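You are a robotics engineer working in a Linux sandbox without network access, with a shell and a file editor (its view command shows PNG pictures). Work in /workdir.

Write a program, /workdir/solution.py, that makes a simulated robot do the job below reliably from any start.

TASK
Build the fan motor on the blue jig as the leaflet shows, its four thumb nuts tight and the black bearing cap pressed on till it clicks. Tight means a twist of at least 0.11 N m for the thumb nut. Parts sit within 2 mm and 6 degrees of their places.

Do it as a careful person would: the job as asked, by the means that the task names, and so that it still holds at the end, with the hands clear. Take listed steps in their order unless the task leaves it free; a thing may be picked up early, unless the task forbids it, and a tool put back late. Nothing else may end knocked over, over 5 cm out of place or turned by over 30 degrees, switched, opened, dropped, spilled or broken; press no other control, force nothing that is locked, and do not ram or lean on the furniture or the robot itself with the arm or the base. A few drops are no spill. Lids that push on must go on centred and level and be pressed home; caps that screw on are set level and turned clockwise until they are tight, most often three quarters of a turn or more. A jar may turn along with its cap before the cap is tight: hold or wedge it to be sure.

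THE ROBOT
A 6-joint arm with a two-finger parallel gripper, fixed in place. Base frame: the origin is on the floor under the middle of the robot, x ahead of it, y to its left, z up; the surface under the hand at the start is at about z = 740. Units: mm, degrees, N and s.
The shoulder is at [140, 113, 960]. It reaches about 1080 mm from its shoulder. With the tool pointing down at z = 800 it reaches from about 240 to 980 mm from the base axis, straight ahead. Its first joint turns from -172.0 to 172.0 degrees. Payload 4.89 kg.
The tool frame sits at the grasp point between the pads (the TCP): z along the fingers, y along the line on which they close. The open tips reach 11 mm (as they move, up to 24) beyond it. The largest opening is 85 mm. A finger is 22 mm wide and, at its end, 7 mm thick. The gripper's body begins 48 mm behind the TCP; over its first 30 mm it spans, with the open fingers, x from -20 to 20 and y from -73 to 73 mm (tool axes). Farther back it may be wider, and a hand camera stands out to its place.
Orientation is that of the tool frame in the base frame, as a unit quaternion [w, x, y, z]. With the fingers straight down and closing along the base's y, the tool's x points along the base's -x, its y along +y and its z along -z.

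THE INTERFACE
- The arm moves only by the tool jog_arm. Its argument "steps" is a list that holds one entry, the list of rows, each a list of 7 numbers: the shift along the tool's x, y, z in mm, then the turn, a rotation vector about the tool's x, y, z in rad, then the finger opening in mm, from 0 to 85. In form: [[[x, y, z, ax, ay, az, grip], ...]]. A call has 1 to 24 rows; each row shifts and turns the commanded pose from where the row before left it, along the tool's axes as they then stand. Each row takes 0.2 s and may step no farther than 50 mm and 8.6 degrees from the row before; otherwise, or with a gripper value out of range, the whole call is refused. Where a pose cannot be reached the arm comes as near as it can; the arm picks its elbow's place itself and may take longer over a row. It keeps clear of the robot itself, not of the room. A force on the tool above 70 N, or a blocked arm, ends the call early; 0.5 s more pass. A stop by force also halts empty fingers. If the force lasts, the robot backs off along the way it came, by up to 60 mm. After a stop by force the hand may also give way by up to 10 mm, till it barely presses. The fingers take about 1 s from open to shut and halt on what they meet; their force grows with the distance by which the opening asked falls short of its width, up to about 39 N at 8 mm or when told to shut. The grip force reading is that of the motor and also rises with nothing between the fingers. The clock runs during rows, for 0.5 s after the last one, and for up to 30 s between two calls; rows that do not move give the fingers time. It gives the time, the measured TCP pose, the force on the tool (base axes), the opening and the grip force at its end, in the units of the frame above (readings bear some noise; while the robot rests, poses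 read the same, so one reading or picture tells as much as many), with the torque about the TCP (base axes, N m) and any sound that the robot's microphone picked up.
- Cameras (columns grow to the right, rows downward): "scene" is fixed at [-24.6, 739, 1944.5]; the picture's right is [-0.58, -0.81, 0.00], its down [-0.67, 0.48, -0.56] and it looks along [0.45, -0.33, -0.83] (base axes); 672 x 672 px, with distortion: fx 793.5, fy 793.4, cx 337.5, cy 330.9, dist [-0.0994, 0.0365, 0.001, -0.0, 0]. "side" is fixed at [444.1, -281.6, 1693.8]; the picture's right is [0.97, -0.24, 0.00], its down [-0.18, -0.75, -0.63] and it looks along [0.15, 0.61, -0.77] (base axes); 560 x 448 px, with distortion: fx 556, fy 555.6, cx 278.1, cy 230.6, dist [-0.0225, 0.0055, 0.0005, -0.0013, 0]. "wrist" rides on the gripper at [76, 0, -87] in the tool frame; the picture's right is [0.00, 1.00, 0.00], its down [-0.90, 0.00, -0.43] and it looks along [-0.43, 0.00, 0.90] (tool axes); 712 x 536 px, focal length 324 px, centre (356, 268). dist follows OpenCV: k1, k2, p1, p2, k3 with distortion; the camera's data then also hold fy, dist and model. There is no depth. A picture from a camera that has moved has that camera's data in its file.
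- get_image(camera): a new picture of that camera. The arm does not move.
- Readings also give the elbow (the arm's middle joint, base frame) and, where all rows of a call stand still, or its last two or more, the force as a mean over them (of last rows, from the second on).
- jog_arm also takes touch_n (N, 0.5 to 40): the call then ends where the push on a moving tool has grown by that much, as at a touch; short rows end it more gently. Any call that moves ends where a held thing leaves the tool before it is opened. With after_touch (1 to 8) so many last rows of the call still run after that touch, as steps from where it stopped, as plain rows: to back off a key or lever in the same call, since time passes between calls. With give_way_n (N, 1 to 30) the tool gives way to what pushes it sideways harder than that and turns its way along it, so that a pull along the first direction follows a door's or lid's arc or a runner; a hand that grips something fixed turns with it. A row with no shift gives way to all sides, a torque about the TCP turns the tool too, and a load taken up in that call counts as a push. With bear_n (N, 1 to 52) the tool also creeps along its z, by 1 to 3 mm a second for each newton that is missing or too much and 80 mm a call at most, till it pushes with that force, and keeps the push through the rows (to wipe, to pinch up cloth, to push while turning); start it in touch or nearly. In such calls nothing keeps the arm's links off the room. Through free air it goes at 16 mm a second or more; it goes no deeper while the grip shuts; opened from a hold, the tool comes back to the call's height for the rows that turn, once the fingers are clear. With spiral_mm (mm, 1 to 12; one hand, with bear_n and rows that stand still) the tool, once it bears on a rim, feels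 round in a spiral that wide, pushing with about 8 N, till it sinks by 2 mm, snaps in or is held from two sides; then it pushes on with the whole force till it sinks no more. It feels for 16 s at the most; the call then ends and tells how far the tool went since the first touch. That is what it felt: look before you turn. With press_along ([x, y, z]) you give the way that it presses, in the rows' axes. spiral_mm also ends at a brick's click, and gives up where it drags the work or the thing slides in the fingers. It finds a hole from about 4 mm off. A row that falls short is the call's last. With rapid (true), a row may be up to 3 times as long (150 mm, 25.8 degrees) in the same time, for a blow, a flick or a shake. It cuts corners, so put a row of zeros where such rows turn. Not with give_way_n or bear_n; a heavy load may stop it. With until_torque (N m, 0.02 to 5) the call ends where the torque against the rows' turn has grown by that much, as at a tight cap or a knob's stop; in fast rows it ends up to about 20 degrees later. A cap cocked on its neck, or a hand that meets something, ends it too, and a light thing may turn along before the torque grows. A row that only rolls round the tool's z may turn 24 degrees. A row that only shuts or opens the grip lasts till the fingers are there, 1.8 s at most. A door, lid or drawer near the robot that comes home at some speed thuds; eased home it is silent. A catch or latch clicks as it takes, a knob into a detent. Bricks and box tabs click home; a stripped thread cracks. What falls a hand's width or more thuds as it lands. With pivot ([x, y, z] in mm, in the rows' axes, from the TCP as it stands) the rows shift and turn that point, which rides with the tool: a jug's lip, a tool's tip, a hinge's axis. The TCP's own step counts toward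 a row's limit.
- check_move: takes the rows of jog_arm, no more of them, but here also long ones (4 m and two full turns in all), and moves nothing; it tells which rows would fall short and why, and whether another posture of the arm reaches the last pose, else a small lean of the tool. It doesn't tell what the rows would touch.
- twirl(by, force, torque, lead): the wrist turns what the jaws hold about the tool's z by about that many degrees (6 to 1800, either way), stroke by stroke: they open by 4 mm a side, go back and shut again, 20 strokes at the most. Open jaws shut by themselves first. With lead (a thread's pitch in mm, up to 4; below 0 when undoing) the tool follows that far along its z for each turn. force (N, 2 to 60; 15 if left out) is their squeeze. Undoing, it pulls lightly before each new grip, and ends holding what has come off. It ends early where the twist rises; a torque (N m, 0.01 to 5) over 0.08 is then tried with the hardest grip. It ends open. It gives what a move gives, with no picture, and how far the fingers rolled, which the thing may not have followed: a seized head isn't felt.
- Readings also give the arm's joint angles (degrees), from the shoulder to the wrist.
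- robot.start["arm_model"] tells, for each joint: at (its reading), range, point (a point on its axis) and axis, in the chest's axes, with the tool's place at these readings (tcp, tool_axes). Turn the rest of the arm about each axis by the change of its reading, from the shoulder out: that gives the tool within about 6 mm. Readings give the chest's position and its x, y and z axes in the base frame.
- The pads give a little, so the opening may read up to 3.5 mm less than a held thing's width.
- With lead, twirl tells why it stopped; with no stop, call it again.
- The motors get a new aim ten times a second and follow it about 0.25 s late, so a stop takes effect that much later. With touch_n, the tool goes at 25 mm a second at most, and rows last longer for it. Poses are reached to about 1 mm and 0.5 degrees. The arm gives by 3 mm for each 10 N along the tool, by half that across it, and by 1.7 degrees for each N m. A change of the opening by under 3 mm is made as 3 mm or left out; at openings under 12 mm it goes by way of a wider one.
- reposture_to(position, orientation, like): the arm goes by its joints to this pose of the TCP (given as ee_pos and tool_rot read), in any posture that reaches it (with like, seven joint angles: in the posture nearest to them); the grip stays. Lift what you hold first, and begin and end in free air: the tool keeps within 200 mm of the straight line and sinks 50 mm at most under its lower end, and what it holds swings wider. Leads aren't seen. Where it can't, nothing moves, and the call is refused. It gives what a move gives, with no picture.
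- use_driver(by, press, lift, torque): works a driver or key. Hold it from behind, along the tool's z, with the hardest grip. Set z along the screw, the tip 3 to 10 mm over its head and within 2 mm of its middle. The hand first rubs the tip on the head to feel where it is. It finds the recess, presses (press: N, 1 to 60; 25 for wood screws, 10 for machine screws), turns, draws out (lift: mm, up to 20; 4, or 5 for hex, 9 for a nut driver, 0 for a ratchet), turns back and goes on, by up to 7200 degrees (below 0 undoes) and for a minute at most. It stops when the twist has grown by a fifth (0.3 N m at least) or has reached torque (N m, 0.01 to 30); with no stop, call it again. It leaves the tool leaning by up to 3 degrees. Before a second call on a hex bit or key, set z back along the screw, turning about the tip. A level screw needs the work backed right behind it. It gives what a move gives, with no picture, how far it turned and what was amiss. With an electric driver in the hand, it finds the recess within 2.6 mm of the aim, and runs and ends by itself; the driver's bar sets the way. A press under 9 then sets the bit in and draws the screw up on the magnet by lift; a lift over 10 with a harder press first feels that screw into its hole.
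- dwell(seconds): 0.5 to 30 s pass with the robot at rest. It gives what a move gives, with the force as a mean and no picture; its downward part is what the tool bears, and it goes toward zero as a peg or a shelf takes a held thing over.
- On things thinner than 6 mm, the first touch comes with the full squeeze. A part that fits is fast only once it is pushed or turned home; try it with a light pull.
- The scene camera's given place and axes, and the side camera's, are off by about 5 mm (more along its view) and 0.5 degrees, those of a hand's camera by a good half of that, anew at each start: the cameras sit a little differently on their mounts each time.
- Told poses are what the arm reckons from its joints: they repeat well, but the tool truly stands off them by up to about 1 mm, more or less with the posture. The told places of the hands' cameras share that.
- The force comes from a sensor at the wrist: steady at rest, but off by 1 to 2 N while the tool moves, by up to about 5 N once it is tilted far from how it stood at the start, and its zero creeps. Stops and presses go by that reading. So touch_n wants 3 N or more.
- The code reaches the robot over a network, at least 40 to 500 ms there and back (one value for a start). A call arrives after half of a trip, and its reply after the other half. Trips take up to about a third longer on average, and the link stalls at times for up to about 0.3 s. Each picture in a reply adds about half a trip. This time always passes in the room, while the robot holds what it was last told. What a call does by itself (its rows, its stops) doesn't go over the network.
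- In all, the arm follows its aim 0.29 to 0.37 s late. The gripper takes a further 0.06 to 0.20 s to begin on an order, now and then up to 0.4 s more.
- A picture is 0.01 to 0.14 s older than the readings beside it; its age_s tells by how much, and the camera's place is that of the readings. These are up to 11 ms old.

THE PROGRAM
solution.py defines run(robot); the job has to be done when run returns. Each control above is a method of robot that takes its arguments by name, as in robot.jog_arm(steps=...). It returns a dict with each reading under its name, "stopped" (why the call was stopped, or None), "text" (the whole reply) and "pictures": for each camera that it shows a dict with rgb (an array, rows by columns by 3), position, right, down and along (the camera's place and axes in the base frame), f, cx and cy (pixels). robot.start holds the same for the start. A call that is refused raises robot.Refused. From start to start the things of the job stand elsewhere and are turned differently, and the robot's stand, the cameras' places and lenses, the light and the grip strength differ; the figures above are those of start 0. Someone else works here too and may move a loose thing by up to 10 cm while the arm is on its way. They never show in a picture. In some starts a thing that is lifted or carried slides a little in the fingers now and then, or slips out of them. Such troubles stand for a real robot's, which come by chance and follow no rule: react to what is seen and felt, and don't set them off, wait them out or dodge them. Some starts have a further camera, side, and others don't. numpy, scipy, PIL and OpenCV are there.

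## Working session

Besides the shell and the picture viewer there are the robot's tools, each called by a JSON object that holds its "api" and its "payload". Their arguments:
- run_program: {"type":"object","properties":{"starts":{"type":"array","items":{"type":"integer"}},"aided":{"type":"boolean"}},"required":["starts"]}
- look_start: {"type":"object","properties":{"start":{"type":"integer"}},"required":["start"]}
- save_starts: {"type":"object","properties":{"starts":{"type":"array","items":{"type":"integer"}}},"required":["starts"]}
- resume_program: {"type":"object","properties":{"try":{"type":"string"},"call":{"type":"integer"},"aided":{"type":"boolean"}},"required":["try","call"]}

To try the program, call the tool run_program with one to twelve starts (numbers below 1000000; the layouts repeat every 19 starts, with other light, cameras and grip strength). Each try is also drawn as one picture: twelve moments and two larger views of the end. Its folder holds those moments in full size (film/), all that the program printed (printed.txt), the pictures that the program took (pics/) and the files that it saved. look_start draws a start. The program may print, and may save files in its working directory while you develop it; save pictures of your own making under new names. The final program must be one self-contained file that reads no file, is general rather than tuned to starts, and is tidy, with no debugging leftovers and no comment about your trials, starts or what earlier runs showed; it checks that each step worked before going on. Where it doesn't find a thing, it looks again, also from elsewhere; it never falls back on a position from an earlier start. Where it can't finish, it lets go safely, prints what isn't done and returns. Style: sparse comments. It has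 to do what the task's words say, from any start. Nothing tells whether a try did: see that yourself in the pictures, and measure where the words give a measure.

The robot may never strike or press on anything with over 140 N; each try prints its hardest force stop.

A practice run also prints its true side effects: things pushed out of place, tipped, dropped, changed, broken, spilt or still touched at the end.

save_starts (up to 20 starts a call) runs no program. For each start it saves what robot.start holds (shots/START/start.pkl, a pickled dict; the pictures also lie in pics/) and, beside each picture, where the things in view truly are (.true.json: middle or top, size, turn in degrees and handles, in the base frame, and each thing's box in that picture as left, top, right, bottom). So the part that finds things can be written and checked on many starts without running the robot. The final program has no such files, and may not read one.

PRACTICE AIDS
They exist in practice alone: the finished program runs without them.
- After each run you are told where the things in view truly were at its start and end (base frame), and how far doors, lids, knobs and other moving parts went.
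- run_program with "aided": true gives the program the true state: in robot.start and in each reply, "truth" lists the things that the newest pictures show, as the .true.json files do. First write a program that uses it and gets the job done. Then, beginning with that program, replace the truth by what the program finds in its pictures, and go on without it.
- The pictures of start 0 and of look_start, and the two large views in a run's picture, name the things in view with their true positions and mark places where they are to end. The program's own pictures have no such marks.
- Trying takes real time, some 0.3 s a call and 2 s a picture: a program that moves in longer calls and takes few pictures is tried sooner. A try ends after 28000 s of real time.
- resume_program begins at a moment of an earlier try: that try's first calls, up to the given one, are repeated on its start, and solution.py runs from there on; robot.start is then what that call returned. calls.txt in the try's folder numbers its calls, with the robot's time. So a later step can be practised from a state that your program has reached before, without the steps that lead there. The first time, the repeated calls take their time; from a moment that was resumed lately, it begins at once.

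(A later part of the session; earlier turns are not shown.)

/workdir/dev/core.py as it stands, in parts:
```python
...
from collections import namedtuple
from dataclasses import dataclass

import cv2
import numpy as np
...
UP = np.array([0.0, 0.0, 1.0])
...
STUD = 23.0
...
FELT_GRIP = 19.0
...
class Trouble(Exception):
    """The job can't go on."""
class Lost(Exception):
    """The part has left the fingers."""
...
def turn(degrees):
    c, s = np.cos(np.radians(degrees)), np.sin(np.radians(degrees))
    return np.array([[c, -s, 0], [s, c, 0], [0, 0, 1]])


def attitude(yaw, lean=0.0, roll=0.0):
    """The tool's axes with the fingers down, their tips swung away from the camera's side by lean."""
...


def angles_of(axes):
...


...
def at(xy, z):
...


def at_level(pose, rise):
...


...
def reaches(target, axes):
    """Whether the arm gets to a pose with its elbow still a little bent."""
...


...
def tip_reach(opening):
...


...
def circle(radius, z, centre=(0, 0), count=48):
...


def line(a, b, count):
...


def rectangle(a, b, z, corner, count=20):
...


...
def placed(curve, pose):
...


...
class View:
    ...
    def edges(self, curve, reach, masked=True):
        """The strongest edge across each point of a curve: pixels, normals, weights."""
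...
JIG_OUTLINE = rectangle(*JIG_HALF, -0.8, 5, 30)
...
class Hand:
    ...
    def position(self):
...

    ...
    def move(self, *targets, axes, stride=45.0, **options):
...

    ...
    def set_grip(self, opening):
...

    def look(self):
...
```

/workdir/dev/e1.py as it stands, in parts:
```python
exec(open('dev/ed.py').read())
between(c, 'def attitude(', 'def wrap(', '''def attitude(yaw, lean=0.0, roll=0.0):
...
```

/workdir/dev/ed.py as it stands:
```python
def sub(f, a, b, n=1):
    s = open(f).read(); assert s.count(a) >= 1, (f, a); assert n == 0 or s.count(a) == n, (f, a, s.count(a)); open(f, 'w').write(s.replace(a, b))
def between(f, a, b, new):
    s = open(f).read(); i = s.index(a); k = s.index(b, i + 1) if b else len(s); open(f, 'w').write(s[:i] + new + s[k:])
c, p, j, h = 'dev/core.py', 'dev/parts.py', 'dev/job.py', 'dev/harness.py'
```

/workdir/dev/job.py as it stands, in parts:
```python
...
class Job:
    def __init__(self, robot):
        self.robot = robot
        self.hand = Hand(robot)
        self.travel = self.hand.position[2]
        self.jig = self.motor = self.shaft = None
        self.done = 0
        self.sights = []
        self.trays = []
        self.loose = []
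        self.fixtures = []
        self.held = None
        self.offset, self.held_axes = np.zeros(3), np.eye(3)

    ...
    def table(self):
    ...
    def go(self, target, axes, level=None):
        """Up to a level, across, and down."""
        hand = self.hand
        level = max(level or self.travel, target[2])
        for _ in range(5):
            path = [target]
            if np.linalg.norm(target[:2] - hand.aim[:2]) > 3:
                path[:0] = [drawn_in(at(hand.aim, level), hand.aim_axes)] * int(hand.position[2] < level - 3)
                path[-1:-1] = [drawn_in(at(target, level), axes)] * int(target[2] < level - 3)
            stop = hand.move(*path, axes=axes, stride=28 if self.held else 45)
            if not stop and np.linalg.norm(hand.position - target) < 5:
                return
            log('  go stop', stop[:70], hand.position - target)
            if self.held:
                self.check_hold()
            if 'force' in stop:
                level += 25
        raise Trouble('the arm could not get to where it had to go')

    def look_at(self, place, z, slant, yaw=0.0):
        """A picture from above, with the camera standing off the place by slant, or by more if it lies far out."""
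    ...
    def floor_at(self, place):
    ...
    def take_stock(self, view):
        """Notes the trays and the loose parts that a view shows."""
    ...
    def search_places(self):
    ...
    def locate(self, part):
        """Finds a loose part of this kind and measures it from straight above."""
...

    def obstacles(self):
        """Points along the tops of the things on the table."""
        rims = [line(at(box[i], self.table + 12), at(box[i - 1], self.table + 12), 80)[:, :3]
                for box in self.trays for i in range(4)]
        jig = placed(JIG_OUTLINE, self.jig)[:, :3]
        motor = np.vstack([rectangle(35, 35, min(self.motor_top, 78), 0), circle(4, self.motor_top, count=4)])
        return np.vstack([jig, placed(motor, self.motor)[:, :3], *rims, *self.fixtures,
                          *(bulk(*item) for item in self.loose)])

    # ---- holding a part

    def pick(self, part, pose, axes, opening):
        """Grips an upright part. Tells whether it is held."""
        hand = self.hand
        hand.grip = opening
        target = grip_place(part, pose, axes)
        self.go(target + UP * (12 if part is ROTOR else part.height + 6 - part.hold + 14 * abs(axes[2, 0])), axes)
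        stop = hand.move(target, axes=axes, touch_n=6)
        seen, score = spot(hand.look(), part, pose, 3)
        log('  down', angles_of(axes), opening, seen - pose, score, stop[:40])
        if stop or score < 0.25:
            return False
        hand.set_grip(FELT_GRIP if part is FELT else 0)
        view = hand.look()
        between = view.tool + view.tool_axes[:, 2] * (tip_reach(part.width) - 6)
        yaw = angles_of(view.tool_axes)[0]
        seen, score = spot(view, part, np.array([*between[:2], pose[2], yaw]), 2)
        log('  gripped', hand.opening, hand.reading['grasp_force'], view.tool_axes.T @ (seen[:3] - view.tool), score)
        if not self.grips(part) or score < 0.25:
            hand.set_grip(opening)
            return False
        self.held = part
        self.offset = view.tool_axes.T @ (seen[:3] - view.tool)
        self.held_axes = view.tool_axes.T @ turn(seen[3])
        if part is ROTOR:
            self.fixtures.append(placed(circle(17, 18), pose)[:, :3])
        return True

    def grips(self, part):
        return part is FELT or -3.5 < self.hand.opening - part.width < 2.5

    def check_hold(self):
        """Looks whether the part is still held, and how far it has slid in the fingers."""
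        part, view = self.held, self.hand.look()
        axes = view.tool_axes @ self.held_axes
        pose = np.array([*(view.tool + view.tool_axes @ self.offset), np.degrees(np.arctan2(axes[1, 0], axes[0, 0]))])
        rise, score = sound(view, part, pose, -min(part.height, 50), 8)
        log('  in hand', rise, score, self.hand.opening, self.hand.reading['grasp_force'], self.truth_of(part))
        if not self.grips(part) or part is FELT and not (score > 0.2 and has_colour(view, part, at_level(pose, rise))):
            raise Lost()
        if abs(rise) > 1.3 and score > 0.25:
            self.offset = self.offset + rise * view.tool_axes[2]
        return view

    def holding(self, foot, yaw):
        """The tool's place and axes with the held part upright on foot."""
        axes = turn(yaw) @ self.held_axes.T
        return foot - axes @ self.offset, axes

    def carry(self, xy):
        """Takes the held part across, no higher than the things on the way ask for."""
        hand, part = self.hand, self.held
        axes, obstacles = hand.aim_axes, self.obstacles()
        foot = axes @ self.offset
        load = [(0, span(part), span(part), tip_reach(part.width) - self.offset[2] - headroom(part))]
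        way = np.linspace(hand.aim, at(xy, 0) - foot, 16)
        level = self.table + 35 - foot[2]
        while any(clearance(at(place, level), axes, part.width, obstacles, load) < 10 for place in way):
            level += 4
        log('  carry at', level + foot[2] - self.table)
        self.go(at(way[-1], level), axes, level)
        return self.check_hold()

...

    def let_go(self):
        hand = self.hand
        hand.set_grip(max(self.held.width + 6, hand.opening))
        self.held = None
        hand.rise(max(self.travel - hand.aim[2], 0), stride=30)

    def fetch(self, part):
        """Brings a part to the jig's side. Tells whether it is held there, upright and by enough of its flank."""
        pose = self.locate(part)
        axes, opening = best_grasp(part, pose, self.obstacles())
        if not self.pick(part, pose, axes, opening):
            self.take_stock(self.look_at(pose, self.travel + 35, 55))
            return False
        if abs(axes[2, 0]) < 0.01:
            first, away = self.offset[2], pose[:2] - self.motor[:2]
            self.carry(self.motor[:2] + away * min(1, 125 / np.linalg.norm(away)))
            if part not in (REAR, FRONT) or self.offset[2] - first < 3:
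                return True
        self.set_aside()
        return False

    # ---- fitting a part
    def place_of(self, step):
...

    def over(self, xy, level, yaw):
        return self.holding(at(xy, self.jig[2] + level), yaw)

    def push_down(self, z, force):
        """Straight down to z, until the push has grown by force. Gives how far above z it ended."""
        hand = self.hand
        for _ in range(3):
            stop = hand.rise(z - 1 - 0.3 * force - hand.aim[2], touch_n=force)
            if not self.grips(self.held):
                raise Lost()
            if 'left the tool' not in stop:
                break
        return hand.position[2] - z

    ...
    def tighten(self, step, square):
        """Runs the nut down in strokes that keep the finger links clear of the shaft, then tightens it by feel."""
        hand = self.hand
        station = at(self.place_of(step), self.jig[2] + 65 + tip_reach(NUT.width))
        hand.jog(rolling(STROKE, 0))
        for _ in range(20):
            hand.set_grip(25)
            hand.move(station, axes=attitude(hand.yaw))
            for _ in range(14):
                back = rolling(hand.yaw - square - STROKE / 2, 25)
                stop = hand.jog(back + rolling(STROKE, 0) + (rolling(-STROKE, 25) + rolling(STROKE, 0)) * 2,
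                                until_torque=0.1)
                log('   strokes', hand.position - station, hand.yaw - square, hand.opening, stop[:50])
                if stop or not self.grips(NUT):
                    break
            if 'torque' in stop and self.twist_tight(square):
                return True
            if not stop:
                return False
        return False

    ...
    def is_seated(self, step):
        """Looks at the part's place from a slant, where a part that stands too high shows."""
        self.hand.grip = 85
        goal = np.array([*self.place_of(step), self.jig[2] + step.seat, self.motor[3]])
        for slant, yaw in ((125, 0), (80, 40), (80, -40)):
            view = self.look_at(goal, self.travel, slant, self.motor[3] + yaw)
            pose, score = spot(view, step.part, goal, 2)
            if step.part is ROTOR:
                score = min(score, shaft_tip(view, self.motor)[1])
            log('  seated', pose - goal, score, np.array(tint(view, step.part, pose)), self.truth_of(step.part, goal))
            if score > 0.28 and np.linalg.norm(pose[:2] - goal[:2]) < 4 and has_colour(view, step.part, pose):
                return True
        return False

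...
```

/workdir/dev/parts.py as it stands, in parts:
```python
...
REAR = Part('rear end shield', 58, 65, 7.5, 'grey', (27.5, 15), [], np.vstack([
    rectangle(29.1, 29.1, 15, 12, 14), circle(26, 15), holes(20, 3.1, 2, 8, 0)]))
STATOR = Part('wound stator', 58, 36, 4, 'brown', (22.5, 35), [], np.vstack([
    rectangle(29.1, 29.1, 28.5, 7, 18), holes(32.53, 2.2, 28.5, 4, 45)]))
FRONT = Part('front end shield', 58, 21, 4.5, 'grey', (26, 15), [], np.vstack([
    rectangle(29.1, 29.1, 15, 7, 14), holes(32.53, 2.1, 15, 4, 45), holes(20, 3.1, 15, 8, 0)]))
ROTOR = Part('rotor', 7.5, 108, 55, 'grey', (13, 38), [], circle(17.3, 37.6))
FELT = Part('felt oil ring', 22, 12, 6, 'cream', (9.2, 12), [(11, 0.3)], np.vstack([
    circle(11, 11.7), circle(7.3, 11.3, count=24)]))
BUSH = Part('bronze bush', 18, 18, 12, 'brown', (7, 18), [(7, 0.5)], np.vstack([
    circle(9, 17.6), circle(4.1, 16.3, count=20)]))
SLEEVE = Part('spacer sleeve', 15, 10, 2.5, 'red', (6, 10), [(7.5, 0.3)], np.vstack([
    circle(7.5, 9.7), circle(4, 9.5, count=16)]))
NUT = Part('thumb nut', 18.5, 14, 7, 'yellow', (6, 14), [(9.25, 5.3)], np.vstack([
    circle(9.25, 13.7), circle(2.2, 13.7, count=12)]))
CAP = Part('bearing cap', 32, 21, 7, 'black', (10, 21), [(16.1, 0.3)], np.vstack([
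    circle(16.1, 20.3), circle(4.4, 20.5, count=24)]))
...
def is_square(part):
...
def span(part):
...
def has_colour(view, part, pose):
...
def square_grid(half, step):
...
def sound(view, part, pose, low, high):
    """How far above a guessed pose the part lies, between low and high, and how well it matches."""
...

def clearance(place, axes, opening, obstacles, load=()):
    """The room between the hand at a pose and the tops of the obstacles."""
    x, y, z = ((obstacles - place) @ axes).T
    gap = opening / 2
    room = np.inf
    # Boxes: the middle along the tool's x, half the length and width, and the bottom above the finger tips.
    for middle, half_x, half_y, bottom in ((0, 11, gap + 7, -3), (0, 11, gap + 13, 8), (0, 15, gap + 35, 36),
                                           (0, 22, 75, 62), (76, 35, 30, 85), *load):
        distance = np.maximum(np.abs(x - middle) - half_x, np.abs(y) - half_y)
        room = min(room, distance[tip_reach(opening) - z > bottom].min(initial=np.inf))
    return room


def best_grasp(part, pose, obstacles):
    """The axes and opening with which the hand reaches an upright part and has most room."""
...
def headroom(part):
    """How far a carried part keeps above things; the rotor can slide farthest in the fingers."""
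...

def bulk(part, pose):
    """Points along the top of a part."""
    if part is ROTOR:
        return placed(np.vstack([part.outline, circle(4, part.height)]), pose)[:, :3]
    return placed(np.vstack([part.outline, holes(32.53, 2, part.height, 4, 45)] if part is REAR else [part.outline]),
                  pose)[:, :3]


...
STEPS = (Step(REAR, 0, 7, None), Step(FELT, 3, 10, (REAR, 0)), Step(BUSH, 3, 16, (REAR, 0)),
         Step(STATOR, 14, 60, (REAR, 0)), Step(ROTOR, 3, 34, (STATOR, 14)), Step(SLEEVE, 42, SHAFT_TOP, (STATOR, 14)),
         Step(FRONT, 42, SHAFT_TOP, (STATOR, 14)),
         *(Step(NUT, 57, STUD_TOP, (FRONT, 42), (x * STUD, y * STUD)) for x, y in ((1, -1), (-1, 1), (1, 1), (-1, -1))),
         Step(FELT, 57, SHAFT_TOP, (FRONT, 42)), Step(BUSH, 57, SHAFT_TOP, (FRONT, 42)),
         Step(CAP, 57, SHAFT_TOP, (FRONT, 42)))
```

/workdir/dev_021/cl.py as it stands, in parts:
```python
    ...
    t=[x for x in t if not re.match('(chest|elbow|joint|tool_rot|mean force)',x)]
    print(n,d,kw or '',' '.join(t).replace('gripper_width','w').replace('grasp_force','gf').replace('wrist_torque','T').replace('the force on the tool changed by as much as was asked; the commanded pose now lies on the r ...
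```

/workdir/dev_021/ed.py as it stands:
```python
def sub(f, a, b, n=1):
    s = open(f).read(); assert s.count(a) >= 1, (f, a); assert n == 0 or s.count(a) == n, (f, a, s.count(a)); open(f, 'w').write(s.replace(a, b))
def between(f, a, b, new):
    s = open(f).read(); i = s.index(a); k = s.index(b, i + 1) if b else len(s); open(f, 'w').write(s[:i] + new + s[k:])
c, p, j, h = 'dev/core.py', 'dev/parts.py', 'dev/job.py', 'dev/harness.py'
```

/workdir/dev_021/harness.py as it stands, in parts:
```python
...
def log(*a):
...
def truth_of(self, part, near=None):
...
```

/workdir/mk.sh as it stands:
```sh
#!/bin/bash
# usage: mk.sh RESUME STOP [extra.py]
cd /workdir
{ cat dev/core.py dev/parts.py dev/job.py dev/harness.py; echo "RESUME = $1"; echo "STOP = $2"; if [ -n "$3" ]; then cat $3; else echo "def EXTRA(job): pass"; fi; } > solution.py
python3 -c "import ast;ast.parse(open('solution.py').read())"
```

View /workdir/m.png

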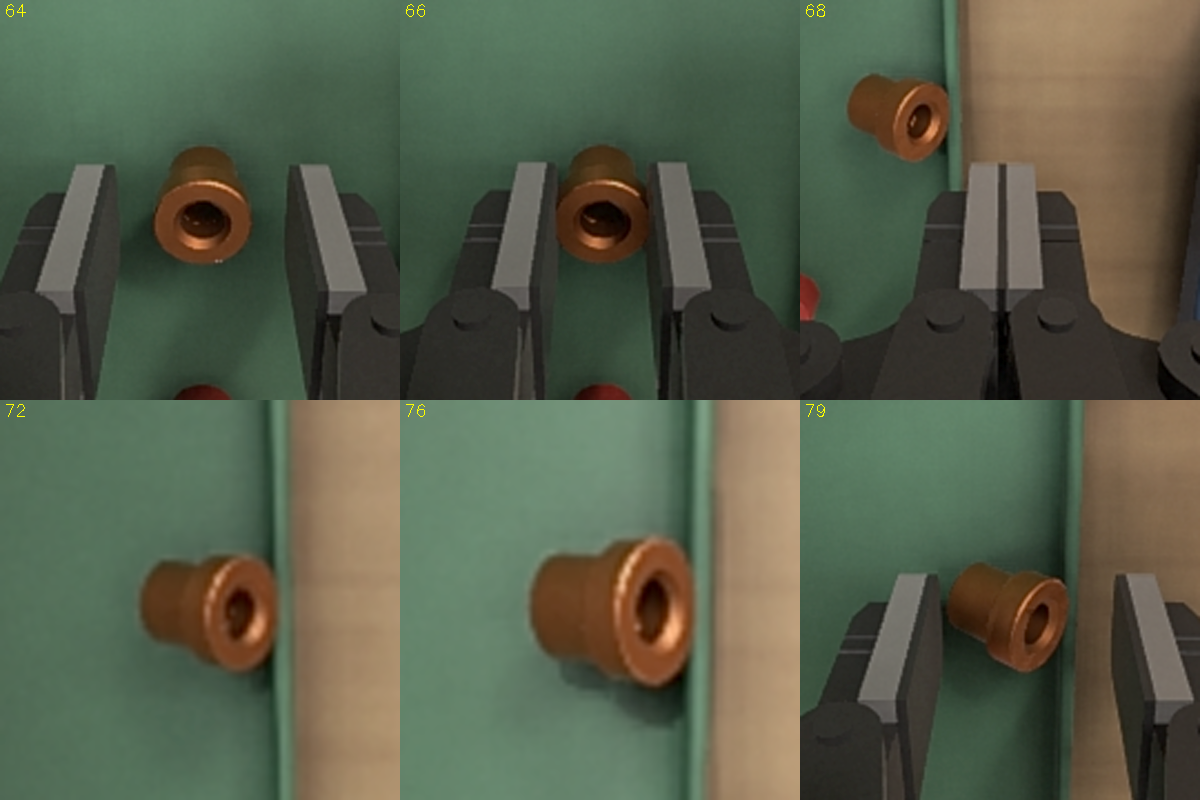

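```bash
cd /workdir; cat > dev/fallen.py <<'E'


# ---------------------------------------------------------------- parts that have fallen

def slab(low, high, corner):
    return np.vstack([rectangle(29.1, 29.1, z, corner, 12) for z in (low, high)])


def rims(*rings):
    return np.vstack([circle(radius, z, count=int(12 + 1.5 * radius)) for radius, z in rings])


def studs():
    return np.vstack([line((x + dx, y + dy, 18), (x + dx, y + dy, 64), 8) for x in (-STUD, STUD) for y in (-STUD, STUD)
                      for dx, dy in ((0, 0),)])


# waist: the level at which a part is gripped when it lies anyhow; drums: radius, bottom and top of its solid
# pieces, a square one being as wide as the part; edges: all that show from some side
Shape = namedtuple('Shape', 'waist drums edges')
SQUARE = 29.1
SHAPES = {
    REAR: Shape(8.5, [(SQUARE, 0, 15)], np.vstack([slab(0, 15, 7), studs()])),
    STATOR: Shape(18, [(SQUARE, 7.5, 28.5), (25.5, 0, 36)], np.vstack([slab(7.5, 28.5, 7), rims((25, 0), (25, 36))])),
    FRONT: Shape(10, [(SQUARE, 0, 15), (13.5, 15, 21)], np.vstack([slab(0, 15, 7), rims((13.5, 21))])),
    ROTOR: Shape(80, [(3.75, 0, 108), (17.3, 15, 37.6)], rims((17.3, 15), (17.3, 37.6), (3.75, 0), (3.75, 108))),
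    FELT: Shape(6, [(11, 0, 12)], rims((11, 0), (11, 12))),
    BUSH: Shape(13, [(7, 0, 12), (9, 12, 18)], rims((7, 0), (9, 12), (9, 18))),
    SLEEVE: Shape(5, [(7.5, 0, 10)], rims((7.5, 0), (7.5, 10))),
    NUT: Shape(9, [(5, 0, 5.3), (9.25, 5.3, 14)], rims((5, 0), (9.25, 5.3), (9.25, 14))),
    CAP: Shape(10.5, [(16.1, 0, 21)], rims((16.1, 0), (16.1, 21)))}

Grasp = namedtuple('Grasp', 'merit place axes opening lean turns_left')


def closing_lines(part, origin, axes):
    """The ways in which the fingers can close on a part: the middle, direction and length of each line."""
    top = axes[:, 2]
    waist = origin + SHAPES[part].waist * top
    if is_square(part):
        lines = [(waist, axes[:, i], part.width) for i in (0, 1)]
    elif abs(top[2]) > 0.97:
        lines = [(waist, turn(yaw)[:, 0], part.width) for yaw in range(0, 180, 30)]
    else:
        lines = [(waist, np.cross(top, UP) / np.linalg.norm(top[:2]), part.width)]
        lines += [(origin + part.height / 2 * top, top, part.height)] * (part is not ROTOR)
    return [(middle, side * way, width) for middle, way, width in lines for side in (1, -1) if abs(way[2]) < 0.6]


def righting_grasps(part, origin, axes, obstacles):
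    """Grasps of a fallen part, each with the lean at which the hand then sets it down as near upright as it can."""
    floor = (SHAPES[part].edges[:, :3] @ axes[2]).min() + origin[2]
    for middle, closing, width in closing_lines(part, origin, axes):
        yaw, roll = np.degrees([np.arctan2(-closing[0], closing[1]), np.arcsin(closing[2])])
        top = axes[:, 2] @ attitude(yaw, 0, roll)
        pitch = np.degrees(np.arctan2(top[0], -top[2]))
        for lean, slide, margin, lift in product((30, 15, 0), (0, -5, 5), (7, 4), (0, 3, 6)):
            tool = attitude(yaw, lean, roll)
            rests = [(abs(rest) / 90, lean - pitch + rest) for rest in range(-180, 181, 90)]
            turns_left, last = min(rest for rest in rests if -68 < rest[1] < 35) if abs(top[1]) < 0.5 else (1.5, lean)
            lowest = middle[2] + slide * tool[2, 0] - 11 * abs(tool[2, 0]) - (width / 2 + margin + 7) * abs(tool[2, 1])
            depth = min(6, (lowest - floor - 1.5) / -tool[2, 2]) - lift
            place = middle + slide * tool[:, 0] + (depth - tip_reach(width)) * tool[:, 2]
            if -135 < yaw < 170 and depth > -2 and reaches(place + 50 * UP, tool):
                room = min(clearance(place, tool, width + 2 * margin, obstacles), margin - 2)
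                merit = min(room, 3 * room) + 1.5 * min(depth, 4) - 8 * turns_left - abs(slide) / 3 - abs(last) / 30
                yield Grasp(merit - abs(yaw) / 200, place, tool, width + 2 * margin, max(last, -60), turns_left)
E
cat > dev/e3.py <<'E'
exec(open('dev/ed.py').read())
sub(c, 'from dataclasses import dataclass\n', 'from dataclasses import dataclass\nfrom itertools import product\n')
sub(p, 'def clearance(place, axes, opening, obstacles, load=()):', 'def clearance(place, axes, opening, obstacles):')
sub(p, "(76, 35, 30, 85), *load):", "(76, 35, 30, 85), (0, 45, 45, 100), (0, 60, 110, 190)):")
between(p, 'def bulk(', '# seat:', '''def bulk(part, pose):
    """Points along the top of an upright part, and up its shaft or studs."""
    posts = {ROTOR: [(0, 0)], REAR: product((-STUD, STUD), repeat=2)}.get(part, [])
    return placed(np.vstack([part.outline] + [line((x, y, 20), (x, y, part.height), 8) for x, y in posts]), pose)[:, :3]


''')
between(j, '    def obstacles(self):', '    # ---- holding', '''    def obstacles(self):
        """Points along the tops of the things on the table."""
        rims = [line(at(box[i], self.table + 12), at(box[i - 1], self.table + 12), 80)[:, :3]
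                for box in self.trays for i in range(4)]
        jig = [placed(curve, self.jig)[:, :3] for curve in (JIG_OUTLINE, rectangle(35, 35, 7, 0))]
        fitted = [(step.part, self.seat_of(step)) for step in STEPS[:self.done]]
        return np.vstack([*jig, *rims, *self.fixtures, *(bulk(*item) for item in self.loose + fitted)])

    def inside(self, place):
        """How far a place lies inside the known ground, which the trays and the jig span."""
        corners = np.vstack([*self.trays, placed(JIG_OUTLINE, self.jig)[:, :2]]).astype(np.float32)
        return cv2.pointPolygonTest(cv2.convexHull(corners), tuple(map(float, place[:2])), True)

''')
between(j, '    def grips(self, part):', '    def check_hold', '''    def take(self, part, view, origin, axes):
        """Notes how the part sits in the hand."""
        self.held, self.gripped = part, self.hand.opening
        self.offset, self.held_axes = view.tool_axes.T @ (origin - view.tool), view.tool_axes.T @ axes

    def load(self, axes):
        """The held part's edge points from the tool, with the tool turned to axes."""
        return (SHAPES[self.held].edges[:, :3] @ self.held_axes.T + self.offset) @ axes.T

    def grips(self):
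        return self.held is FELT or abs(self.hand.opening - self.gripped) < 3

''')
sub(j, '''        if not self.grips(part) or score < 0.25:
            hand.set_grip(opening)
            return False
        self.held = part
        self.offset = view.tool_axes.T @ (seen[:3] - view.tool)
        self.held_axes = view.tool_axes.T @ turn(seen[3])
''', '''        if score < 0.25 or part is not FELT and abs(hand.opening - part.width) > 2.5:
            hand.set_grip(opening)
            return False
        self.take(part, view, seen[:3], turn(seen[3]))
''')
between(j, '    def check_hold', '    def holding', '''    def check_hold(self, low=None):
        """Looks whether the part is still held, and how far it has slid in the fingers."""
        part, view = self.held, self.hand.look()
        if not self.grips():
            raise Lost()
        axes = view.tool_axes @ self.held_axes
        if axes[2, 2] > 0.99 and view.tool_axes[2, 2] < -0.7:
            yaw = np.degrees(np.arctan2(axes[1, 0], axes[0, 0]))
            pose = np.array([*(view.tool + view.tool_axes @ self.offset), yaw])
            rise, score = sound(view, part, pose, -min(part.height, 50), 8)
            log('  in hand', rise, score, self.hand.opening, self.truth_of(part))
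            if part is FELT and not (score > 0.2 and has_colour(view, part, at_level(pose, rise))):
                raise Lost()
            if abs(rise) > 1.3 and score > 0.25:
                self.offset = self.offset + rise * view.tool_axes[2]
        return view

''')
between(j, '    def carry(self, xy):', '    def let_go', '''    def carry(self, target, axes):
        """Takes the held part across to above the tool's target, no higher than the things on the way ask for."""
        hand, obstacles = self.hand, self.obstacles()
        level = target[2]
        for place, angles in zip(np.linspace(hand.aim, target, 16),
                                 np.linspace(angles_of(hand.aim_axes), angles_of(axes), 16)):
            load = self.load(attitude(*angles))
            middle, radius = cv2.minEnclosingCircle(load[:, :2].astype(np.float32))
            below = obstacles[np.linalg.norm(obstacles[:, :2] - place[:2] - middle, axis=1) < radius + 10]
            level = max(level, below[:, 2].max(initial=self.table + 23) + headroom(self.held) - load[:, 2].min())
            while clearance(at(place, level), attitude(*angles), self.gripped, obstacles) < 10:
                level += 4
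        log('  carry at', level + load[:, 2].min() - self.table)
        self.go(at(target, level), axes, level)
        self.check_hold()

    def free_place(self, attitudes):
        """The nearest place with room for the held part and the hand, where the hand can take it again."""
        obstacles, here = self.obstacles(), self.hand.aim
        places = []
        for axes in attitudes:
            load = self.load(axes)
            middle, radius = cv2.minEnclosingCircle(load[:, :2].astype(np.float32))
            lowest = min(load[:, 2].min(), tip_reach(self.gripped) * axes[2, 2] - 11 * abs(axes[2, 0]))
            # After a steep turn the hand may have to come again, leaning the other way.
            steep = axes[2, 0] > 0.4
            again = attitude(angles_of(axes)[0], 30 * steep)
            for shift in square_grid(360, 12):
                spot_ = at(self.jig + [*shift, 0], 0)
                spot_[2] = self.floor_at(spot_)
                tool = spot_ - [*middle, lowest]
                ends = [spot_ - 200 * axes[:, 2], spot_ + 130 * again[:, 0]] * int(steep)
                if self.inside(spot_) < radius or spot_[2] == self.jig[2] or any(self.inside(end) < 0 for end in ends):
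                    continue
                if reaches(at(spot_, self.travel), attitude(0)) and reaches(at(tool, self.travel), axes):
                    room = min(np.linalg.norm(obstacles[:, :2] - spot_[:2], axis=1).min() - radius,
                               clearance(tool, axes, self.gripped + 10, obstacles),
                               clearance(spot_ + 7 * UP - 22 * again[:, 2], again, self.gripped + 14, obstacles), 14)
                    merit = room + 3 * (spot_[2] > self.table) - np.linalg.norm(tool[:2] - here[:2]) / 50
                    places.append((merit, spot_, tool, axes))
        if not places:
            raise Trouble(f'there is no room to set the {self.held.name} down')
        log('  free place', max(places, key=lambda place: place[0])[:2])
        return max(places, key=lambda place: place[0])[1:]

    def set_aside(self, attitudes):
        """Sets the held part down on a free place, with the tool in one of these attitudes. Gives the place."""
        hand = self.hand
        place, tool, axes = self.free_place(attitudes)
        self.carry(tool, axes)
        hand.move(tool + 12 * UP, axes=axes, stride=20)
        stop = hand.move(tool - 4 * UP, axes=axes, touch_n=5)
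        log('  set down', place, angles_of(axes), hand.position - tool, stop[:40], self.truth_of(self.held))
        self.let_go()
        return place

''')
sub(j, "hand.set_grip(max(self.held.width + 6, hand.opening))\n        self.held = None\n", "hand.set_grip(max(self.gripped, self.held.width) + 6)\n        self.held = None\n")
sub(j, '''            self.carry(self.motor[:2] + away * min(1, 125 / np.linalg.norm(away)))
''', '''            self.carry(self.hand.aim - at(away, 0) * max(0, 1 - 125 / np.linalg.norm(away)), self.hand.aim_axes)
''')
sub(j, '''        self.set_aside()
        return False
''', '''        self.loose.append((part, np.append(self.set_aside([axes]), angles_of(axes)[0])))
        return False

    # ---- a part that has fallen

    def grip_fallen(self, part, origin, axes):
        """Grips a part in any pose. Gives the grasp, or None if it failed."""
        hand, obstacles = self.hand, self.obstacles()
        obstacles = obstacles[np.linalg.norm(obstacles[:, :2] - origin[:2], axis=1) > 5]
        grasps = [grasp for grasp in righting_grasps(part, origin, axes, obstacles)
                  if grasp.axes[2, 0] > -0.3 or self.inside(grasp.place + 110 * grasp.axes[:, 0]) > -20]
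        if not grasps:
            raise Trouble(f'the {part.name} has fallen out of reach')
        grasp = max(grasps, key=lambda grasp: grasp.merit)
        log('  grasp', grasp.merit, grasp.place, angles_of(grasp.axes), grasp.opening, grasp.lean, grasp.turns_left)
        hand.grip = grasp.opening
        self.go(grasp.place - (span(part) + 15) * grasp.axes[:, 2], grasp.axes)
        stop = hand.move(grasp.place, axes=grasp.axes, touch_n=6)
        short = np.linalg.norm(hand.position - grasp.place)
        if short < 5:
            hand.set_grip(min(FELT_GRIP, grasp.opening - 14) if part is FELT else 0)
        log('  gripped', short, stop[:30], hand.opening)
        if short >= 5 or hand.opening < 5:
            hand.set_grip(grasp.opening)
            return None
        self.take(part, hand.look(), origin, axes)
        return grasp
''')
sub(j, "    def over(self, xy, level, yaw):", '''    def seat_of(self, step):
        return np.array([*self.place_of(step), self.jig[2] + step.seat, self.motor[3]])

    def over(self, xy, level, yaw):''')
sub(j, "goal = np.array([*self.place_of(step), self.jig[2] + step.seat, self.motor[3]])", "goal = self.seat_of(step)")
sub(j, "self.grips(self.held)", "self.grips()"); sub(j, "self.grips(NUT)", "self.grips()", 0)
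sub(j, "        self.held = None\n        self.offset,", "        self.held, self.gripped = None, 0.0\n        self.offset,")
sub(j, "        self.check_hold()\n        return hand.position[2] - self.over(first", "        # The seated rotor's edge looks like the stator's.\n        if part is not ROTOR:\n            self.check_hold()\n        return hand.position[2] - self.over(first")
sub(j, "check_hold(self, low=None)", "check_hold(self)")
sub('mk.sh', 'dev/parts.py', 'dev/parts.py dev/fallen.py')
E
python3 dev/e3.py
cat > dev/stage1.py <<'E'
def EXTRA(job):
    hand = job.hand
    for s in job.search_places()[:2]: job.take_stock(job.look_at(s, job.travel + 35, 55))
    key = (int(round(job.jig[0], -1)), int(round((job.jig[1] + 5) / 10) * 10))
    todo = {670: [FRONT, BUSH], 720: [REAR, SLEEVE, FELT], 820: [STATOR, NUT], 770: [CAP, ROTOR]}[key[0]]
    def truth(part, near):
        return min([t for t in job.robot.truth if t['name'] == part.name], key=lambda t: np.linalg.norm(np.subtract(t['centre'], near[:3])))
    for part in todo:
        pose = job.locate(part)
        origin, axes = pose[:3], turn(pose[3])
        for k in range(4):
            if k < 2:   # tip it over: fake the orientation so that the planner turns it away from upright
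                fake = axes @ np.diag([1., -1, -1]); keep = SHAPES[part]
                e = keep.edges * [1, -1, -1, 1, -1, -1]
                SHAPES[part] = Shape(-keep.waist, keep.drums, e)
                g = job.grip_fallen(part, origin, fake)
                SHAPES[part] = keep
                if g: job.held_axes = job.held_axes @ np.diag([1., -1, -1])
            else:
                g = job.grip_fallen(part, origin, axes)
            if not g: log('FAILED GRIP'); break
            place = job.set_aside([attitude(y, g.lean) for y in (90, -90)])
            axes = hand.aim_axes @ job.held_axes
            hand.grip = 85
            for slant, yaw in ((15, 0), (90, 60), (90, -60)):
                v = job.look_at(place, job.travel - 30, slant, yaw)
            t = truth(part, place)
            origin = np.array(t['centre']) - axes[:, 2] * part.height / 2
            log('STAGED', part.name, k, job.robot.n, t['centre'], t['tilt'], t['yaw'], t['foot_top_z'], 'top', axes[:, 2])
            pickle.dump((origin, axes), open(f'staged{job.robot.n}.pkl', 'wb'))
            if part is ROTOR: break
        job.loose.append((part, np.array([*origin, 0])))
        if part is not todo[-1]:
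            pose = job.locate(part); ax, op = best_grasp(part, pose, job.obstacles())
            if job.pick(part, pose, ax, op):
                job.fixtures.append(placed(circle(60, 30), pose)[:, :3]); job.fixtures.append(placed(circle(30, 30), pose)[:, :3])
                job.loose.append((part, np.append(job.set_aside([ax]), 0))); job.fixtures.clear()
E
./mk.sh None 0 dev/stage1.py; grep -h "^<2>" runs/021*/log.txt | cut -c1-70; ls -d runs/021*|tr '\n' ' '
```

```text
<2><4><6><8><10><12>jig [818.48 314.89 757.18   0.23] mount [ 1.07 -0.
<2><4><6><8><10><12>jig [819.35 316.64 757.23   0.12] mount [-0.64  0.
<2><4><6><8><10><12>jig [818.95 215.21 757.65  -0.04] mount [ 0.48 -0.
<2><4><6><8><10><12>jig [669.05 265.55 757.34  -0.01] mount [ 1.01 -4.
<2><4><6><8><10><12>jig [621.   215.36 757.57  -0.03] mount [-6.98 -2.
<2><4><6><8><10><12>jig [769.63 265.69 757.36  -0.11] mount [-4.15  1.
<2><4><6><8><10><12>jig [668.97 264.12 757.13  -0.  ] mount [-2.36 -1.
<2><4><6><8><10><12>jig [669.87 214.13 757.82   0.01] mount [ 1.62 -1.
<2><4><6><8><10><12>jig [819.64 314.29 756.84  -0.18] mount [ 2.22 -0.
<2><4><6><8><10><12>jig [719.53 213.82 757.32   0.03] mount [ 2.21  1.
<2><4><6><8><10><12>jig [819.95 265.5  757.81  -0.01] mount [ 0.94  0.
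<2><4><6><8><10><12>jig [770.8  164.23 757.76  -0.04] mount [-1.96  0.
runs/021_start13 runs/021_start14 runs/021_start15 runs/021_start16 runs/021_start17 runs/021_start18 runs/021_start2 runs/021_start3 runs/021_start4 runs/021_start6 runs/021_start8 runs/021_start9 
```

{"api": "run_program", "payload": {"starts": [3,6,14,9], "aided": true}}

```text
start 3: the program ran to its end; ended at 56 s after 32 calls; force stops 0; side effects: none; picture: runs/023_start3/film.png
truly, at the start (base frame, mm): motor jig middle [670.0, 215.0, 752.0], turned -90.0 degrees; rear end shield middle [579.0, 426.0, 776.0], turned -95.0 degrees; wound stator middle [686.0, 417.0, 762.0], turned -95.0 degrees; rotor middle [706.0, -30.0, 798.0], turned -90.0 degrees; spacer sleeve middle [706.0, 32.0, 749.0], turned -90.0 degrees; front end shield middle [694.0, 513.0, 754.0], turned -95.0 degrees; felt oil ring middle [566.0, 547.0, 750.0], turned -95.0 degrees; bronze bush middle [640.0, 32.0, 753.0], turned -90.0 degrees; felt oil ring middle [606.0, 496.0, 750.0], turned -95.0 degrees; bronze bush middle [640.0, -30.0, 753.0], turned -90.0 degrees; bearing cap middle [706.0, -92.0, 754.0], turned -90.0 degrees; thumb nut middle [574.0, 32.0, 751.0], turned -90.0 degrees; thumb nut middle [574.0, -30.0, 751.0], turned -90.0 degrees; thumb nut middle [574.0, -92.0, 751.0], turned -90.0 degrees; thumb nut middle [640.0, -92.0, 751.0], turned -90.0 degrees; motor casting tray middle [636.0, 469.0, 746.0], turned -95.0 degrees
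truly, at the end (base frame, mm): motor jig middle [600.0, 179.0, 752.0], turned -91.0 degrees; rear end shield middle [579.0, 426.0, 776.0], turned -95.0 degrees; wound stator middle [686.0, 417.0, 762.0], turned -95.0 degrees; rotor middle [706.0, -30.0, 798.0], turned -90.0 degrees; spacer sleeve middle [706.0, 32.0, 749.0], turned -90.0 degrees; front end shield middle [694.0, 513.0, 754.0], turned -95.0 degrees; felt oil ring middle [566.0, 547.0, 750.0], turned -95.0 degrees; bronze bush middle [640.0, 32.0, 753.0], turned -90.0 degrees; felt oil ring middle [606.0, 496.0, 750.0], turned -95.0 degrees; bronze bush middle [640.0, -30.0, 753.0], turned -90.0 degrees; bearing cap middle [706.0, -92.0, 754.0], turned -90.0 degrees; thumb nut middle [574.0, 32.0, 751.0], turned -90.0 degrees; thumb nut middle [574.0, -30.0, 751.0], turned -90.0 degrees; thumb nut middle [574.0, -92.0, 751.0], turned -90.0 degrees; thumb nut middle [640.0, -92.0, 751.0], turned -90.0 degrees; motor casting tray middle [636.0, 469.0, 746.0], turned -95.0 degrees
FAIL 0 KeyError(600)

start 6: the program ran to its end; ended at 353 s after 191 calls; force stops 0; side effects: none; picture: runs/023_start6/film.png
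truly, at the start (base frame, mm): motor jig middle [720.0, 215.0, 752.0], turned -90.0 degrees; rear end shield middle [632.0, 410.0, 776.0], turned -93.0 degrees; wound stator middle [739.0, 404.0, 762.0], turned -93.0 degrees; rotor middle [756.0, -49.0, 798.0], turned -89.0 degrees; spacer sleeve middle [755.0, 13.0, 749.0], turned -89.0 degrees; front end shield middle [745.0, 500.0, 754.0], turned -93.0 degrees; felt oil ring middle [617.0, 531.0, 750.0], turned -93.0 degrees; bronze bush middle [689.0, 12.0, 753.0], turned -89.0 degrees; felt oil ring middle [658.0, 481.0, 750.0], turned -93.0 degrees; bronze bush middle [690.0, -50.0, 753.0], turned -89.0 degrees; bearing cap middle [757.0, -111.0, 754.0], turned -89.0 degrees; thumb nut middle [623.0, 11.0, 751.0], turned -89.0 degrees; thumb nut middle [624.0, -51.0, 751.0], turned -89.0 degrees; thumb nut middle [625.0, -113.0, 751.0], turned -89.0 degrees; thumb nut middle [691.0, -112.0, 751.0], turned -89.0 degrees; rotor tray middle [690.0, -50.0, 751.0], turned -89.0 degrees
truly, at the end (base frame, mm): motor jig middle [720.0, 215.0, 752.0], turned -90.0 degrees; rear end shield middle [599.0, 275.0, 772.0], turned 90.0 degrees; wound stator middle [739.0, 404.0, 762.0], turned -93.0 degrees; rotor middle [756.0, -49.0, 798.0], turned -89.0 degrees; spacer sleeve middle [668.0, 15.0, 752.0], turned 16.0 degrees; front end shield middle [745.0, 500.0, 754.0], turned -93.0 degrees; felt oil ring middle [617.0, 531.0, 750.0], turned -93.0 degrees; bronze bush middle [689.0, 12.0, 753.0], turned -89.0 degrees; felt oil ring middle [660.0, 382.0, 750.0], turned -135.0 degrees; bronze bush middle [690.0, -50.0, 753.0], turned -89.0 degrees; bearing cap middle [757.0, -111.0, 754.0], turned -89.0 degrees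; thumb nut middle [623.0, 11.0, 751.0], turned -89.0 degrees; thumb nut middle [624.0, -51.0, 751.0], turned -89.0 degrees; thumb nut middle [625.0, -113.0, 751.0], turned -89.0 degrees; thumb nut middle [691.0, -112.0, 751.0], turned -89.0 degrees; motor casting tray middle [688.0, 455.0, 746.0], turned -93.0 degrees
OK 0

start 14: the program ran to its end; ended at 49 s after 28 calls; force stops 0; side effects: none; picture: runs/023_start14/film.png
truly, at the start (base frame, mm): motor jig middle [820.0, 315.0, 752.0], turned -90.0 degrees; rear end shield middle [709.0, 516.0, 776.0], turned -94.0 degrees; wound stator middle [817.0, 508.0, 762.0], turned -94.0 degrees; rotor middle [856.0, 70.0, 798.0], turned -90.0 degrees; spacer sleeve middle [856.0, 132.0, 749.0], turned -90.0 degrees; front end shield middle [824.0, 604.0, 754.0], turned -94.0 degrees; felt oil ring middle [696.0, 637.0, 750.0], turned -94.0 degrees; bronze bush middle [790.0, 132.0, 753.0], turned -90.0 degrees; felt oil ring middle [736.0, 586.0, 750.0], turned -94.0 degrees; bronze bush middle [790.0, 70.0, 753.0], turned -90.0 degrees; bearing cap middle [856.0, 8.0, 754.0], turned -90.0 degrees; thumb nut middle [724.0, 132.0, 751.0], turned -90.0 degrees; thumb nut middle [724.0, 70.0, 751.0], turned -90.0 degrees; thumb nut middle [724.0, 8.0, 751.0], turned -90.0 degrees; thumb nut middle [790.0, 8.0, 751.0], turned -90.0 degrees
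truly, at the end (base frame, mm): motor jig middle [820.0, 315.0, 752.0], turned -90.0 degrees; rear end shield middle [709.0, 516.0, 776.0], turned -94.0 degrees; wound stator middle [813.0, 501.0, 762.0], turned -93.0 degrees; rotor middle [856.0, 70.0, 798.0], turned -90.0 degrees; spacer sleeve middle [856.0, 132.0, 749.0], turned -90.0 degrees; front end shield middle [824.0, 604.0, 754.0], turned -94.0 degrees; felt oil ring middle [696.0, 637.0, 750.0], turned -94.0 degrees; bronze bush middle [790.0, 132.0, 753.0], turned -90.0 degrees; felt oil ring middle [736.0, 586.0, 750.0], turned -94.0 degrees; bronze bush middle [790.0, 70.0, 753.0], turned -90.0 degrees; bearing cap middle [856.0, 8.0, 754.0], turned -90.0 degrees; thumb nut middle [724.0, 132.0, 751.0], turned -90.0 degrees; thumb nut middle [724.0, 70.0, 751.0], turned -90.0 degrees; thumb nut middle [724.0, 8.0, 751.0], turned -90.0 degrees; thumb nut middle [790.0, 8.0, 751.0], turned -90.0 degrees; motor casting tray middle [766.0, 560.0, 746.0], turned -94.0 degrees
FAIL 0 Lost()

start 9: the program ran to its end; ended at 213 s after 114 calls; force stops 0; side effects: none; picture: runs/023_start9/film.png
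truly, at the start (base frame, mm): motor jig middle [770.0, 165.0, 752.0], turned -90.0 degrees; rear end shield middle [688.0, 348.0, 776.0], turned -88.0 degrees; wound stator middle [796.0, 352.0, 762.0], turned -88.0 degrees; rotor middle [806.0, -80.0, 798.0], turned -90.0 degrees; spacer sleeve middle [806.0, -18.0, 749.0], turned -90.0 degrees; front end shield middle [793.0, 448.0, 754.0], turned -88.0 degrees; felt oil ring middle [662.0, 467.0, 750.0], turned -88.0 degrees; bronze bush middle [740.0, -18.0, 753.0], turned -90.0 degrees; felt oil ring middle [708.0, 421.0, 750.0], turned -88.0 degrees; bronze bush middle [740.0, -80.0, 753.0], turned -90.0 degrees; bearing cap middle [806.0, -142.0, 754.0], turned -90.0 degrees; thumb nut middle [674.0, -18.0, 751.0], turned -90.0 degrees; thumb nut middle [674.0, -80.0, 751.0], turned -90.0 degrees; thumb nut middle [674.0, -142.0, 751.0], turned -90.0 degrees; thumb nut middle [740.0, -142.0, 751.0], turned -90.0 degrees
truly, at the end (base frame, mm): motor jig middle [770.0, 165.0, 752.0], turned -90.0 degrees; rear end shield middle [688.0, 348.0, 776.0], turned -88.0 degrees; wound stator middle [796.0, 352.0, 762.0], turned -88.0 degrees; rotor middle [807.0, -73.0, 774.0], turned -1.0 degrees; spacer sleeve middle [806.0, -18.0, 749.0], turned -90.0 degrees; front end shield middle [793.0, 448.0, 754.0], turned -88.0 degrees; felt oil ring middle [662.0, 467.0, 750.0], turned -88.0 degrees; bronze bush middle [740.0, -18.0, 753.0], turned -90.0 degrees; felt oil ring middle [708.0, 421.0, 750.0], turned -88.0 degrees; bronze bush middle [740.0, -80.0, 753.0], turned -90.0 degrees; bearing cap middle [711.0, -38.0, 754.0], turned -74.0 degrees; thumb nut middle [674.0, -18.0, 751.0], turned -90.0 degrees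; thumb nut middle [674.0, -80.0, 751.0], turned -90.0 degrees; thumb nut middle [674.0, -142.0, 751.0], turned -90.0 degrees; thumb nut middle [740.0, -142.0, 751.0], turned -90.0 degrees; rotor tray middle [740.0, -80.0, 751.0], turned -90.0 degrees
OK 0
```

```bash
cd /workdir; grep -h -E "grasp|gripped|set down|STAGED|FAILED|stop|free" runs/023_start6/log.txt runs/023_start9/log.txt runs/023_start14/log.txt | sed 's/stopped in row//; s/the force on the tool//; s/array//' | cut -c1-150 | grep -v "^  free"
```

```text
  grasp -1.1 [631.46 406.83 767.52] [86.79 30.    0.  ] 72 -60.0 1.0
  gripped 0.41  64.0
<22>  free place (np.float64(14.40744928454075), ([623.96, 406.56, 743.83]))
<25>  set down [623.96 406.56 743.83] [-90. -60.   0.] [0.64 0.18 0.85]  1:   [true [624.0, 405.0] foot -14.5 yaw -100.0 tilt 91]
<31><33><35>STAGED rear end shield 0 35 [624.0, 403.0, 771.0] 95 -90.0 [740.0, 803.0] top [-0. -1. -0.]
  grasp 8.55 [624.06 433.63 782.54] [-90.08  30.    -0.07] 72 -59.89 0.0
  gripped 0.5  58.0
<39>  free place (np.float64(16.41212430383996), ([635.96, 418.56, 743.83]))
<41>  set down [635.96 418.56 743.83] [-90.   -59.89   0.  ] [0.47 0.45 2.56]  1:   [true [636.0, 418.0] foot -13.5 yaw -90.0 tilt 176]
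<47><49><51>STAGED rear end shield 1 51 [636.0, 420.0, 776.0] 180 -90.0 [744.0, 809.0] top [ 0.  0. -1.]
  grasp 0.55 [635.98 426.6  811.49] [-90.02  30.     0.03] 72 -59.92 1.0
  gripped 0.55  58.0
<55>  free place (np.float64(15.931484789760157), ([635.96, 406.56, 743.83]))
<57>  set down [635.96 406.56 743.83] [-90.   -59.92   0.  ] [0.43 0.32 2.08]  1:   [true [637.0, 411.0] foot -17.5 yaw -92.0 tilt 95]
<63><65><67>STAGED rear end shield 2 67 [637.0, 411.0, 771.0] 95 -90.0 [740.0, 803.0] top [ 0.  1. -0.]
  grasp 8.54 [636.98 393.64 782.6 ] [-90.21  30.    -0.23] 72 -60 0.0
  gripped 0.52  58.0
<71>  free place (np.float64(13.78532208172669), ([647.96, 394.56, 743.83]))
<73>  set down [647.96 394.56 743.83] [-90. -60.   0.] [-0.55  0.45 -0.09]  1:   [true [647.0, 395.0] foot -12.5 yaw 90.0 tilt 5]
<79><81><83>STAGED rear end shield 3 83 [648.0, 392.0, 776.0] 0 90.0 [744.0, 809.0] top [0. 0. 1.]
<90>  gripped 58.0 31.1 [-1.01  0.11 26.51] 0.56
  set down [599.96 274.56 739.83] [ 0.37 -0.    0.  ] [-0.14 -0.03 -0.09]  1:   [true [599.0, 275.0] foot -17.5 yaw 90.0 tilt 0]
  grasp -5.8 [747.29  12.28 771.96] [-0. 30.  0.] 29 -60.0 1.0
  gripped 0.41  14.8
<102>  free place (np.float64(-0.9556058808804067), ([647.96,  34.56, 743.83]))
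<104>  set down [647.96  34.56 743.83] [ 90. -60.  -0.] [ 0.19 -0.18  0.05]  1:   [true [648.0, 35.0] foot -7.5 yaw -1.0 tilt 90]
<110><112><114>STAGED spacer sleeve 0 114 [646.0, 37.0, 752.0] 90 -1.0 [742.0, 761.0] top [0. 1. 0.]
  grasp 6.1 [645.99  30.87 772.62] [89.87 30.    0.  ] 29 -60 0.0
  gripped 0.55  0.0
FAILED GRIP
  grasp -4.07 [650.82 480.56 771.72] [-0. 30.  0.] 36 -60.0 1.0
  gripped 1.06  20.0
<131>  free place (np.float64(1.904660533509889), ([659.96, 382.56, 743.83]))
<133>  set down [659.96 382.56 743.83] [ 90. -60.  -0.] [ 0.78 -0.44  0.04]  1:   [true [661.0, 383.0] foot -10.5 yaw -2.0 tilt 90]
<139><141><143>STAGED felt oil ring 0 143 [660.0, 383.0, 755.0] 90 -1.0 [741.0, 768.0] top [-0.  1. -0.]
  grasp 8.55 [660.02 373.25 771.88] [90.12 30.    0.  ] 36 -59.95 0.0
  gripped 0.33  19.6
<147>  free place (np.float64(2.7395067932716928), ([659.96, 382.56, 743.83]))
<149>  set down [659.96 382.56 743.83] [ 90.   -59.95   0.  ] [-0.12 -0.18  0.22]  1:   [true [660.0, 382.0] foot -7.5 yaw 15.0 tilt 180]
<155><157><159>STAGED felt oil ring 1 159 [660.0, 382.0, 750.0] 180 15.0 [744.0, 756.0] top [-0.  0. -1.]
  grasp -4.18 [654.07 385.43 771.87] [-30.  30.   0.] 36 -59.92 1.0
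  gripped 0.53  19.6
<163>  free place (np.float64(4.352581384916182), ([659.96, 382.56, 743.83]))
<165>  set down [659.96 382.56 743.83] [ 90.   -59.92   0.  ] [0.31 0.84 0.11]  1:   [true [659.0, 384.0] foot -14.5 yaw 179.0 tilt 90]
<171><173><175>STAGED felt oil ring 2 175 [659.0, 384.0, 755.0] 90 179.0 [739.0, 770.0] top [-0. -1. -0.]
  grasp 8.55 [658.97 374.23 771.92] [89.82 30.    0.  ] 36 -60 0.0
  gripped 0.67  20.0
<179>  free place (np.float64(2.475864576764326), ([659.96, 382.56, 743.83]))
<181>  set down [659.96 382.56 743.83] [ 90. -60.  -0.] [-0.32 -0.43 -0.06]  1:   [true [660.0, 382.0] foot -7.5 yaw -135.0 tilt 0]
<187><189><191>STAGED felt oil ring 3 191 [660.0, 382.0, 750.0] 0 -135.0 [744.0, 756.0] top [ 0. -0.  1.]
  grasp 1.0 [ 796.39 -143.87  771.33] [-0. 30.  0.] 46 -60.0 1.0
  gripped 0.35  32.3
<22>  free place (np.float64(9.070422966515304), ([662.72,  79.55, 740.11]))
<24>  set down [662.72  79.55 740.11] [-90. -60.   0.] [ 0.02 -0.13 -0.83]  1:   [true [662.0, 80.0] foot -17.8 yaw -180.0 tilt 90]
<30><32><34>STAGED bearing cap 0 34 [683.0, 80.0, 756.0] 90 -180.0 [736.0, 776.0] top [-0. -1.  0.]
  grasp 5.37 [683.01  85.84 776.12] [-90.13  30.     0.  ] 46 -60 0.0
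  gripped 0.48  31.3
<38>  free place (np.float64(10.484929885424094), ([638.72, 139.55, 740.11]))
<40>  set down [638.72 139.55 740.11] [-90. -60.   0.] [ 0.28 -0.21 -0.14]  1:   [true [639.0, 140.0] foot -13.8 yaw -105.0 tilt 180]
<46><48><50>STAGED bearing cap 1 50 [639.0, 140.0, 750.0] 180 -105.0 [740.0, 761.0] top [ 0.01 -0.01 -1.  ]
  grasp 0.56 [639.   130.42 766.6 ] [90. 30.  0.] 46 -59.7 1.0
  gripped 0.45  31.3
<54>  free place (np.float64(13.856259439250021), ([638.72, 139.55, 740.11]))
<57>  set down [638.72 139.55 740.11] [-90.  -59.7   0. ] [-0.32 -0.03 -1.35]  1:   [true [639.0, 140.0] foot -21.8 yaw 0.0 tilt 90]
<63><65><67>STAGED bearing cap 2 67 [639.0, 140.0, 756.0] 90 0.0 [736.0, 775.0] top [-0.01  1.    0.  ]
  grasp 8.55 [638.92 148.67 771.02] [-89.45  30.     0.  ] 46 -59.99 0.0
  gripped 0.98  31.6
<71>  free place (np.float64(10.760690041876686), ([638.72, 139.55, 740.11]))
<73>  set down [638.72 139.55 740.11] [-90.   -59.99   0.  ] [-0.31 -0.01 -0.13]  1:   [true [637.0, 140.0] foot -16.8 yaw -73.0 tilt 0]
<79><81><83>STAGED bearing cap 3 83 [637.0, 140.0, 750.0] 0 -73.0 [740.0, 761.0] top [-0. -0.  1.]
<90>  gripped 31.6 45.1 [-0.08  0.   30.38] 0.69
  set down [710.72 -40.45 744.11] [-0. -0.  0.] [ 0.36  0.46 -0.2 ]  1:   [true [711.0, -38.0] foot -13.8 yaw -74.0 tilt 0]
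  grasp 1.0 [797.21 -81.6  839.87] [-0. 30.  0.] 21.5 -60.0 1.0
  gripped 0.52  7.5
<102>  free place (np.float64(-2.7267068105565273), ([806.72, -76.45, 744.11]))
<104>  set down [806.72 -76.45 744.11] [ 90. -60.  -0.] [1.57 1.15 4.74]  1:   [true [809.0, -73.0] foot -18.8 yaw -1.0 tilt 107]
<110><112><114>STAGED rotor 0 114 [807.0, -73.0, 774.0] 107 -1.0 [741.0, 807.0] top [ 0.  1. -0.]
  grasp 0.57 [815.62 501.99 773.12] [85.88 30.    0.  ] 72 -60.0 1.0
  gripped 1.08  58.0
<22>  free place (np.float64(9.267521478895738), ([700.03, 303.86, 739.63]))
  go stop  6: the held thing left the tool; the commanded pose is  [ 82.49 133.94   0.79]
```

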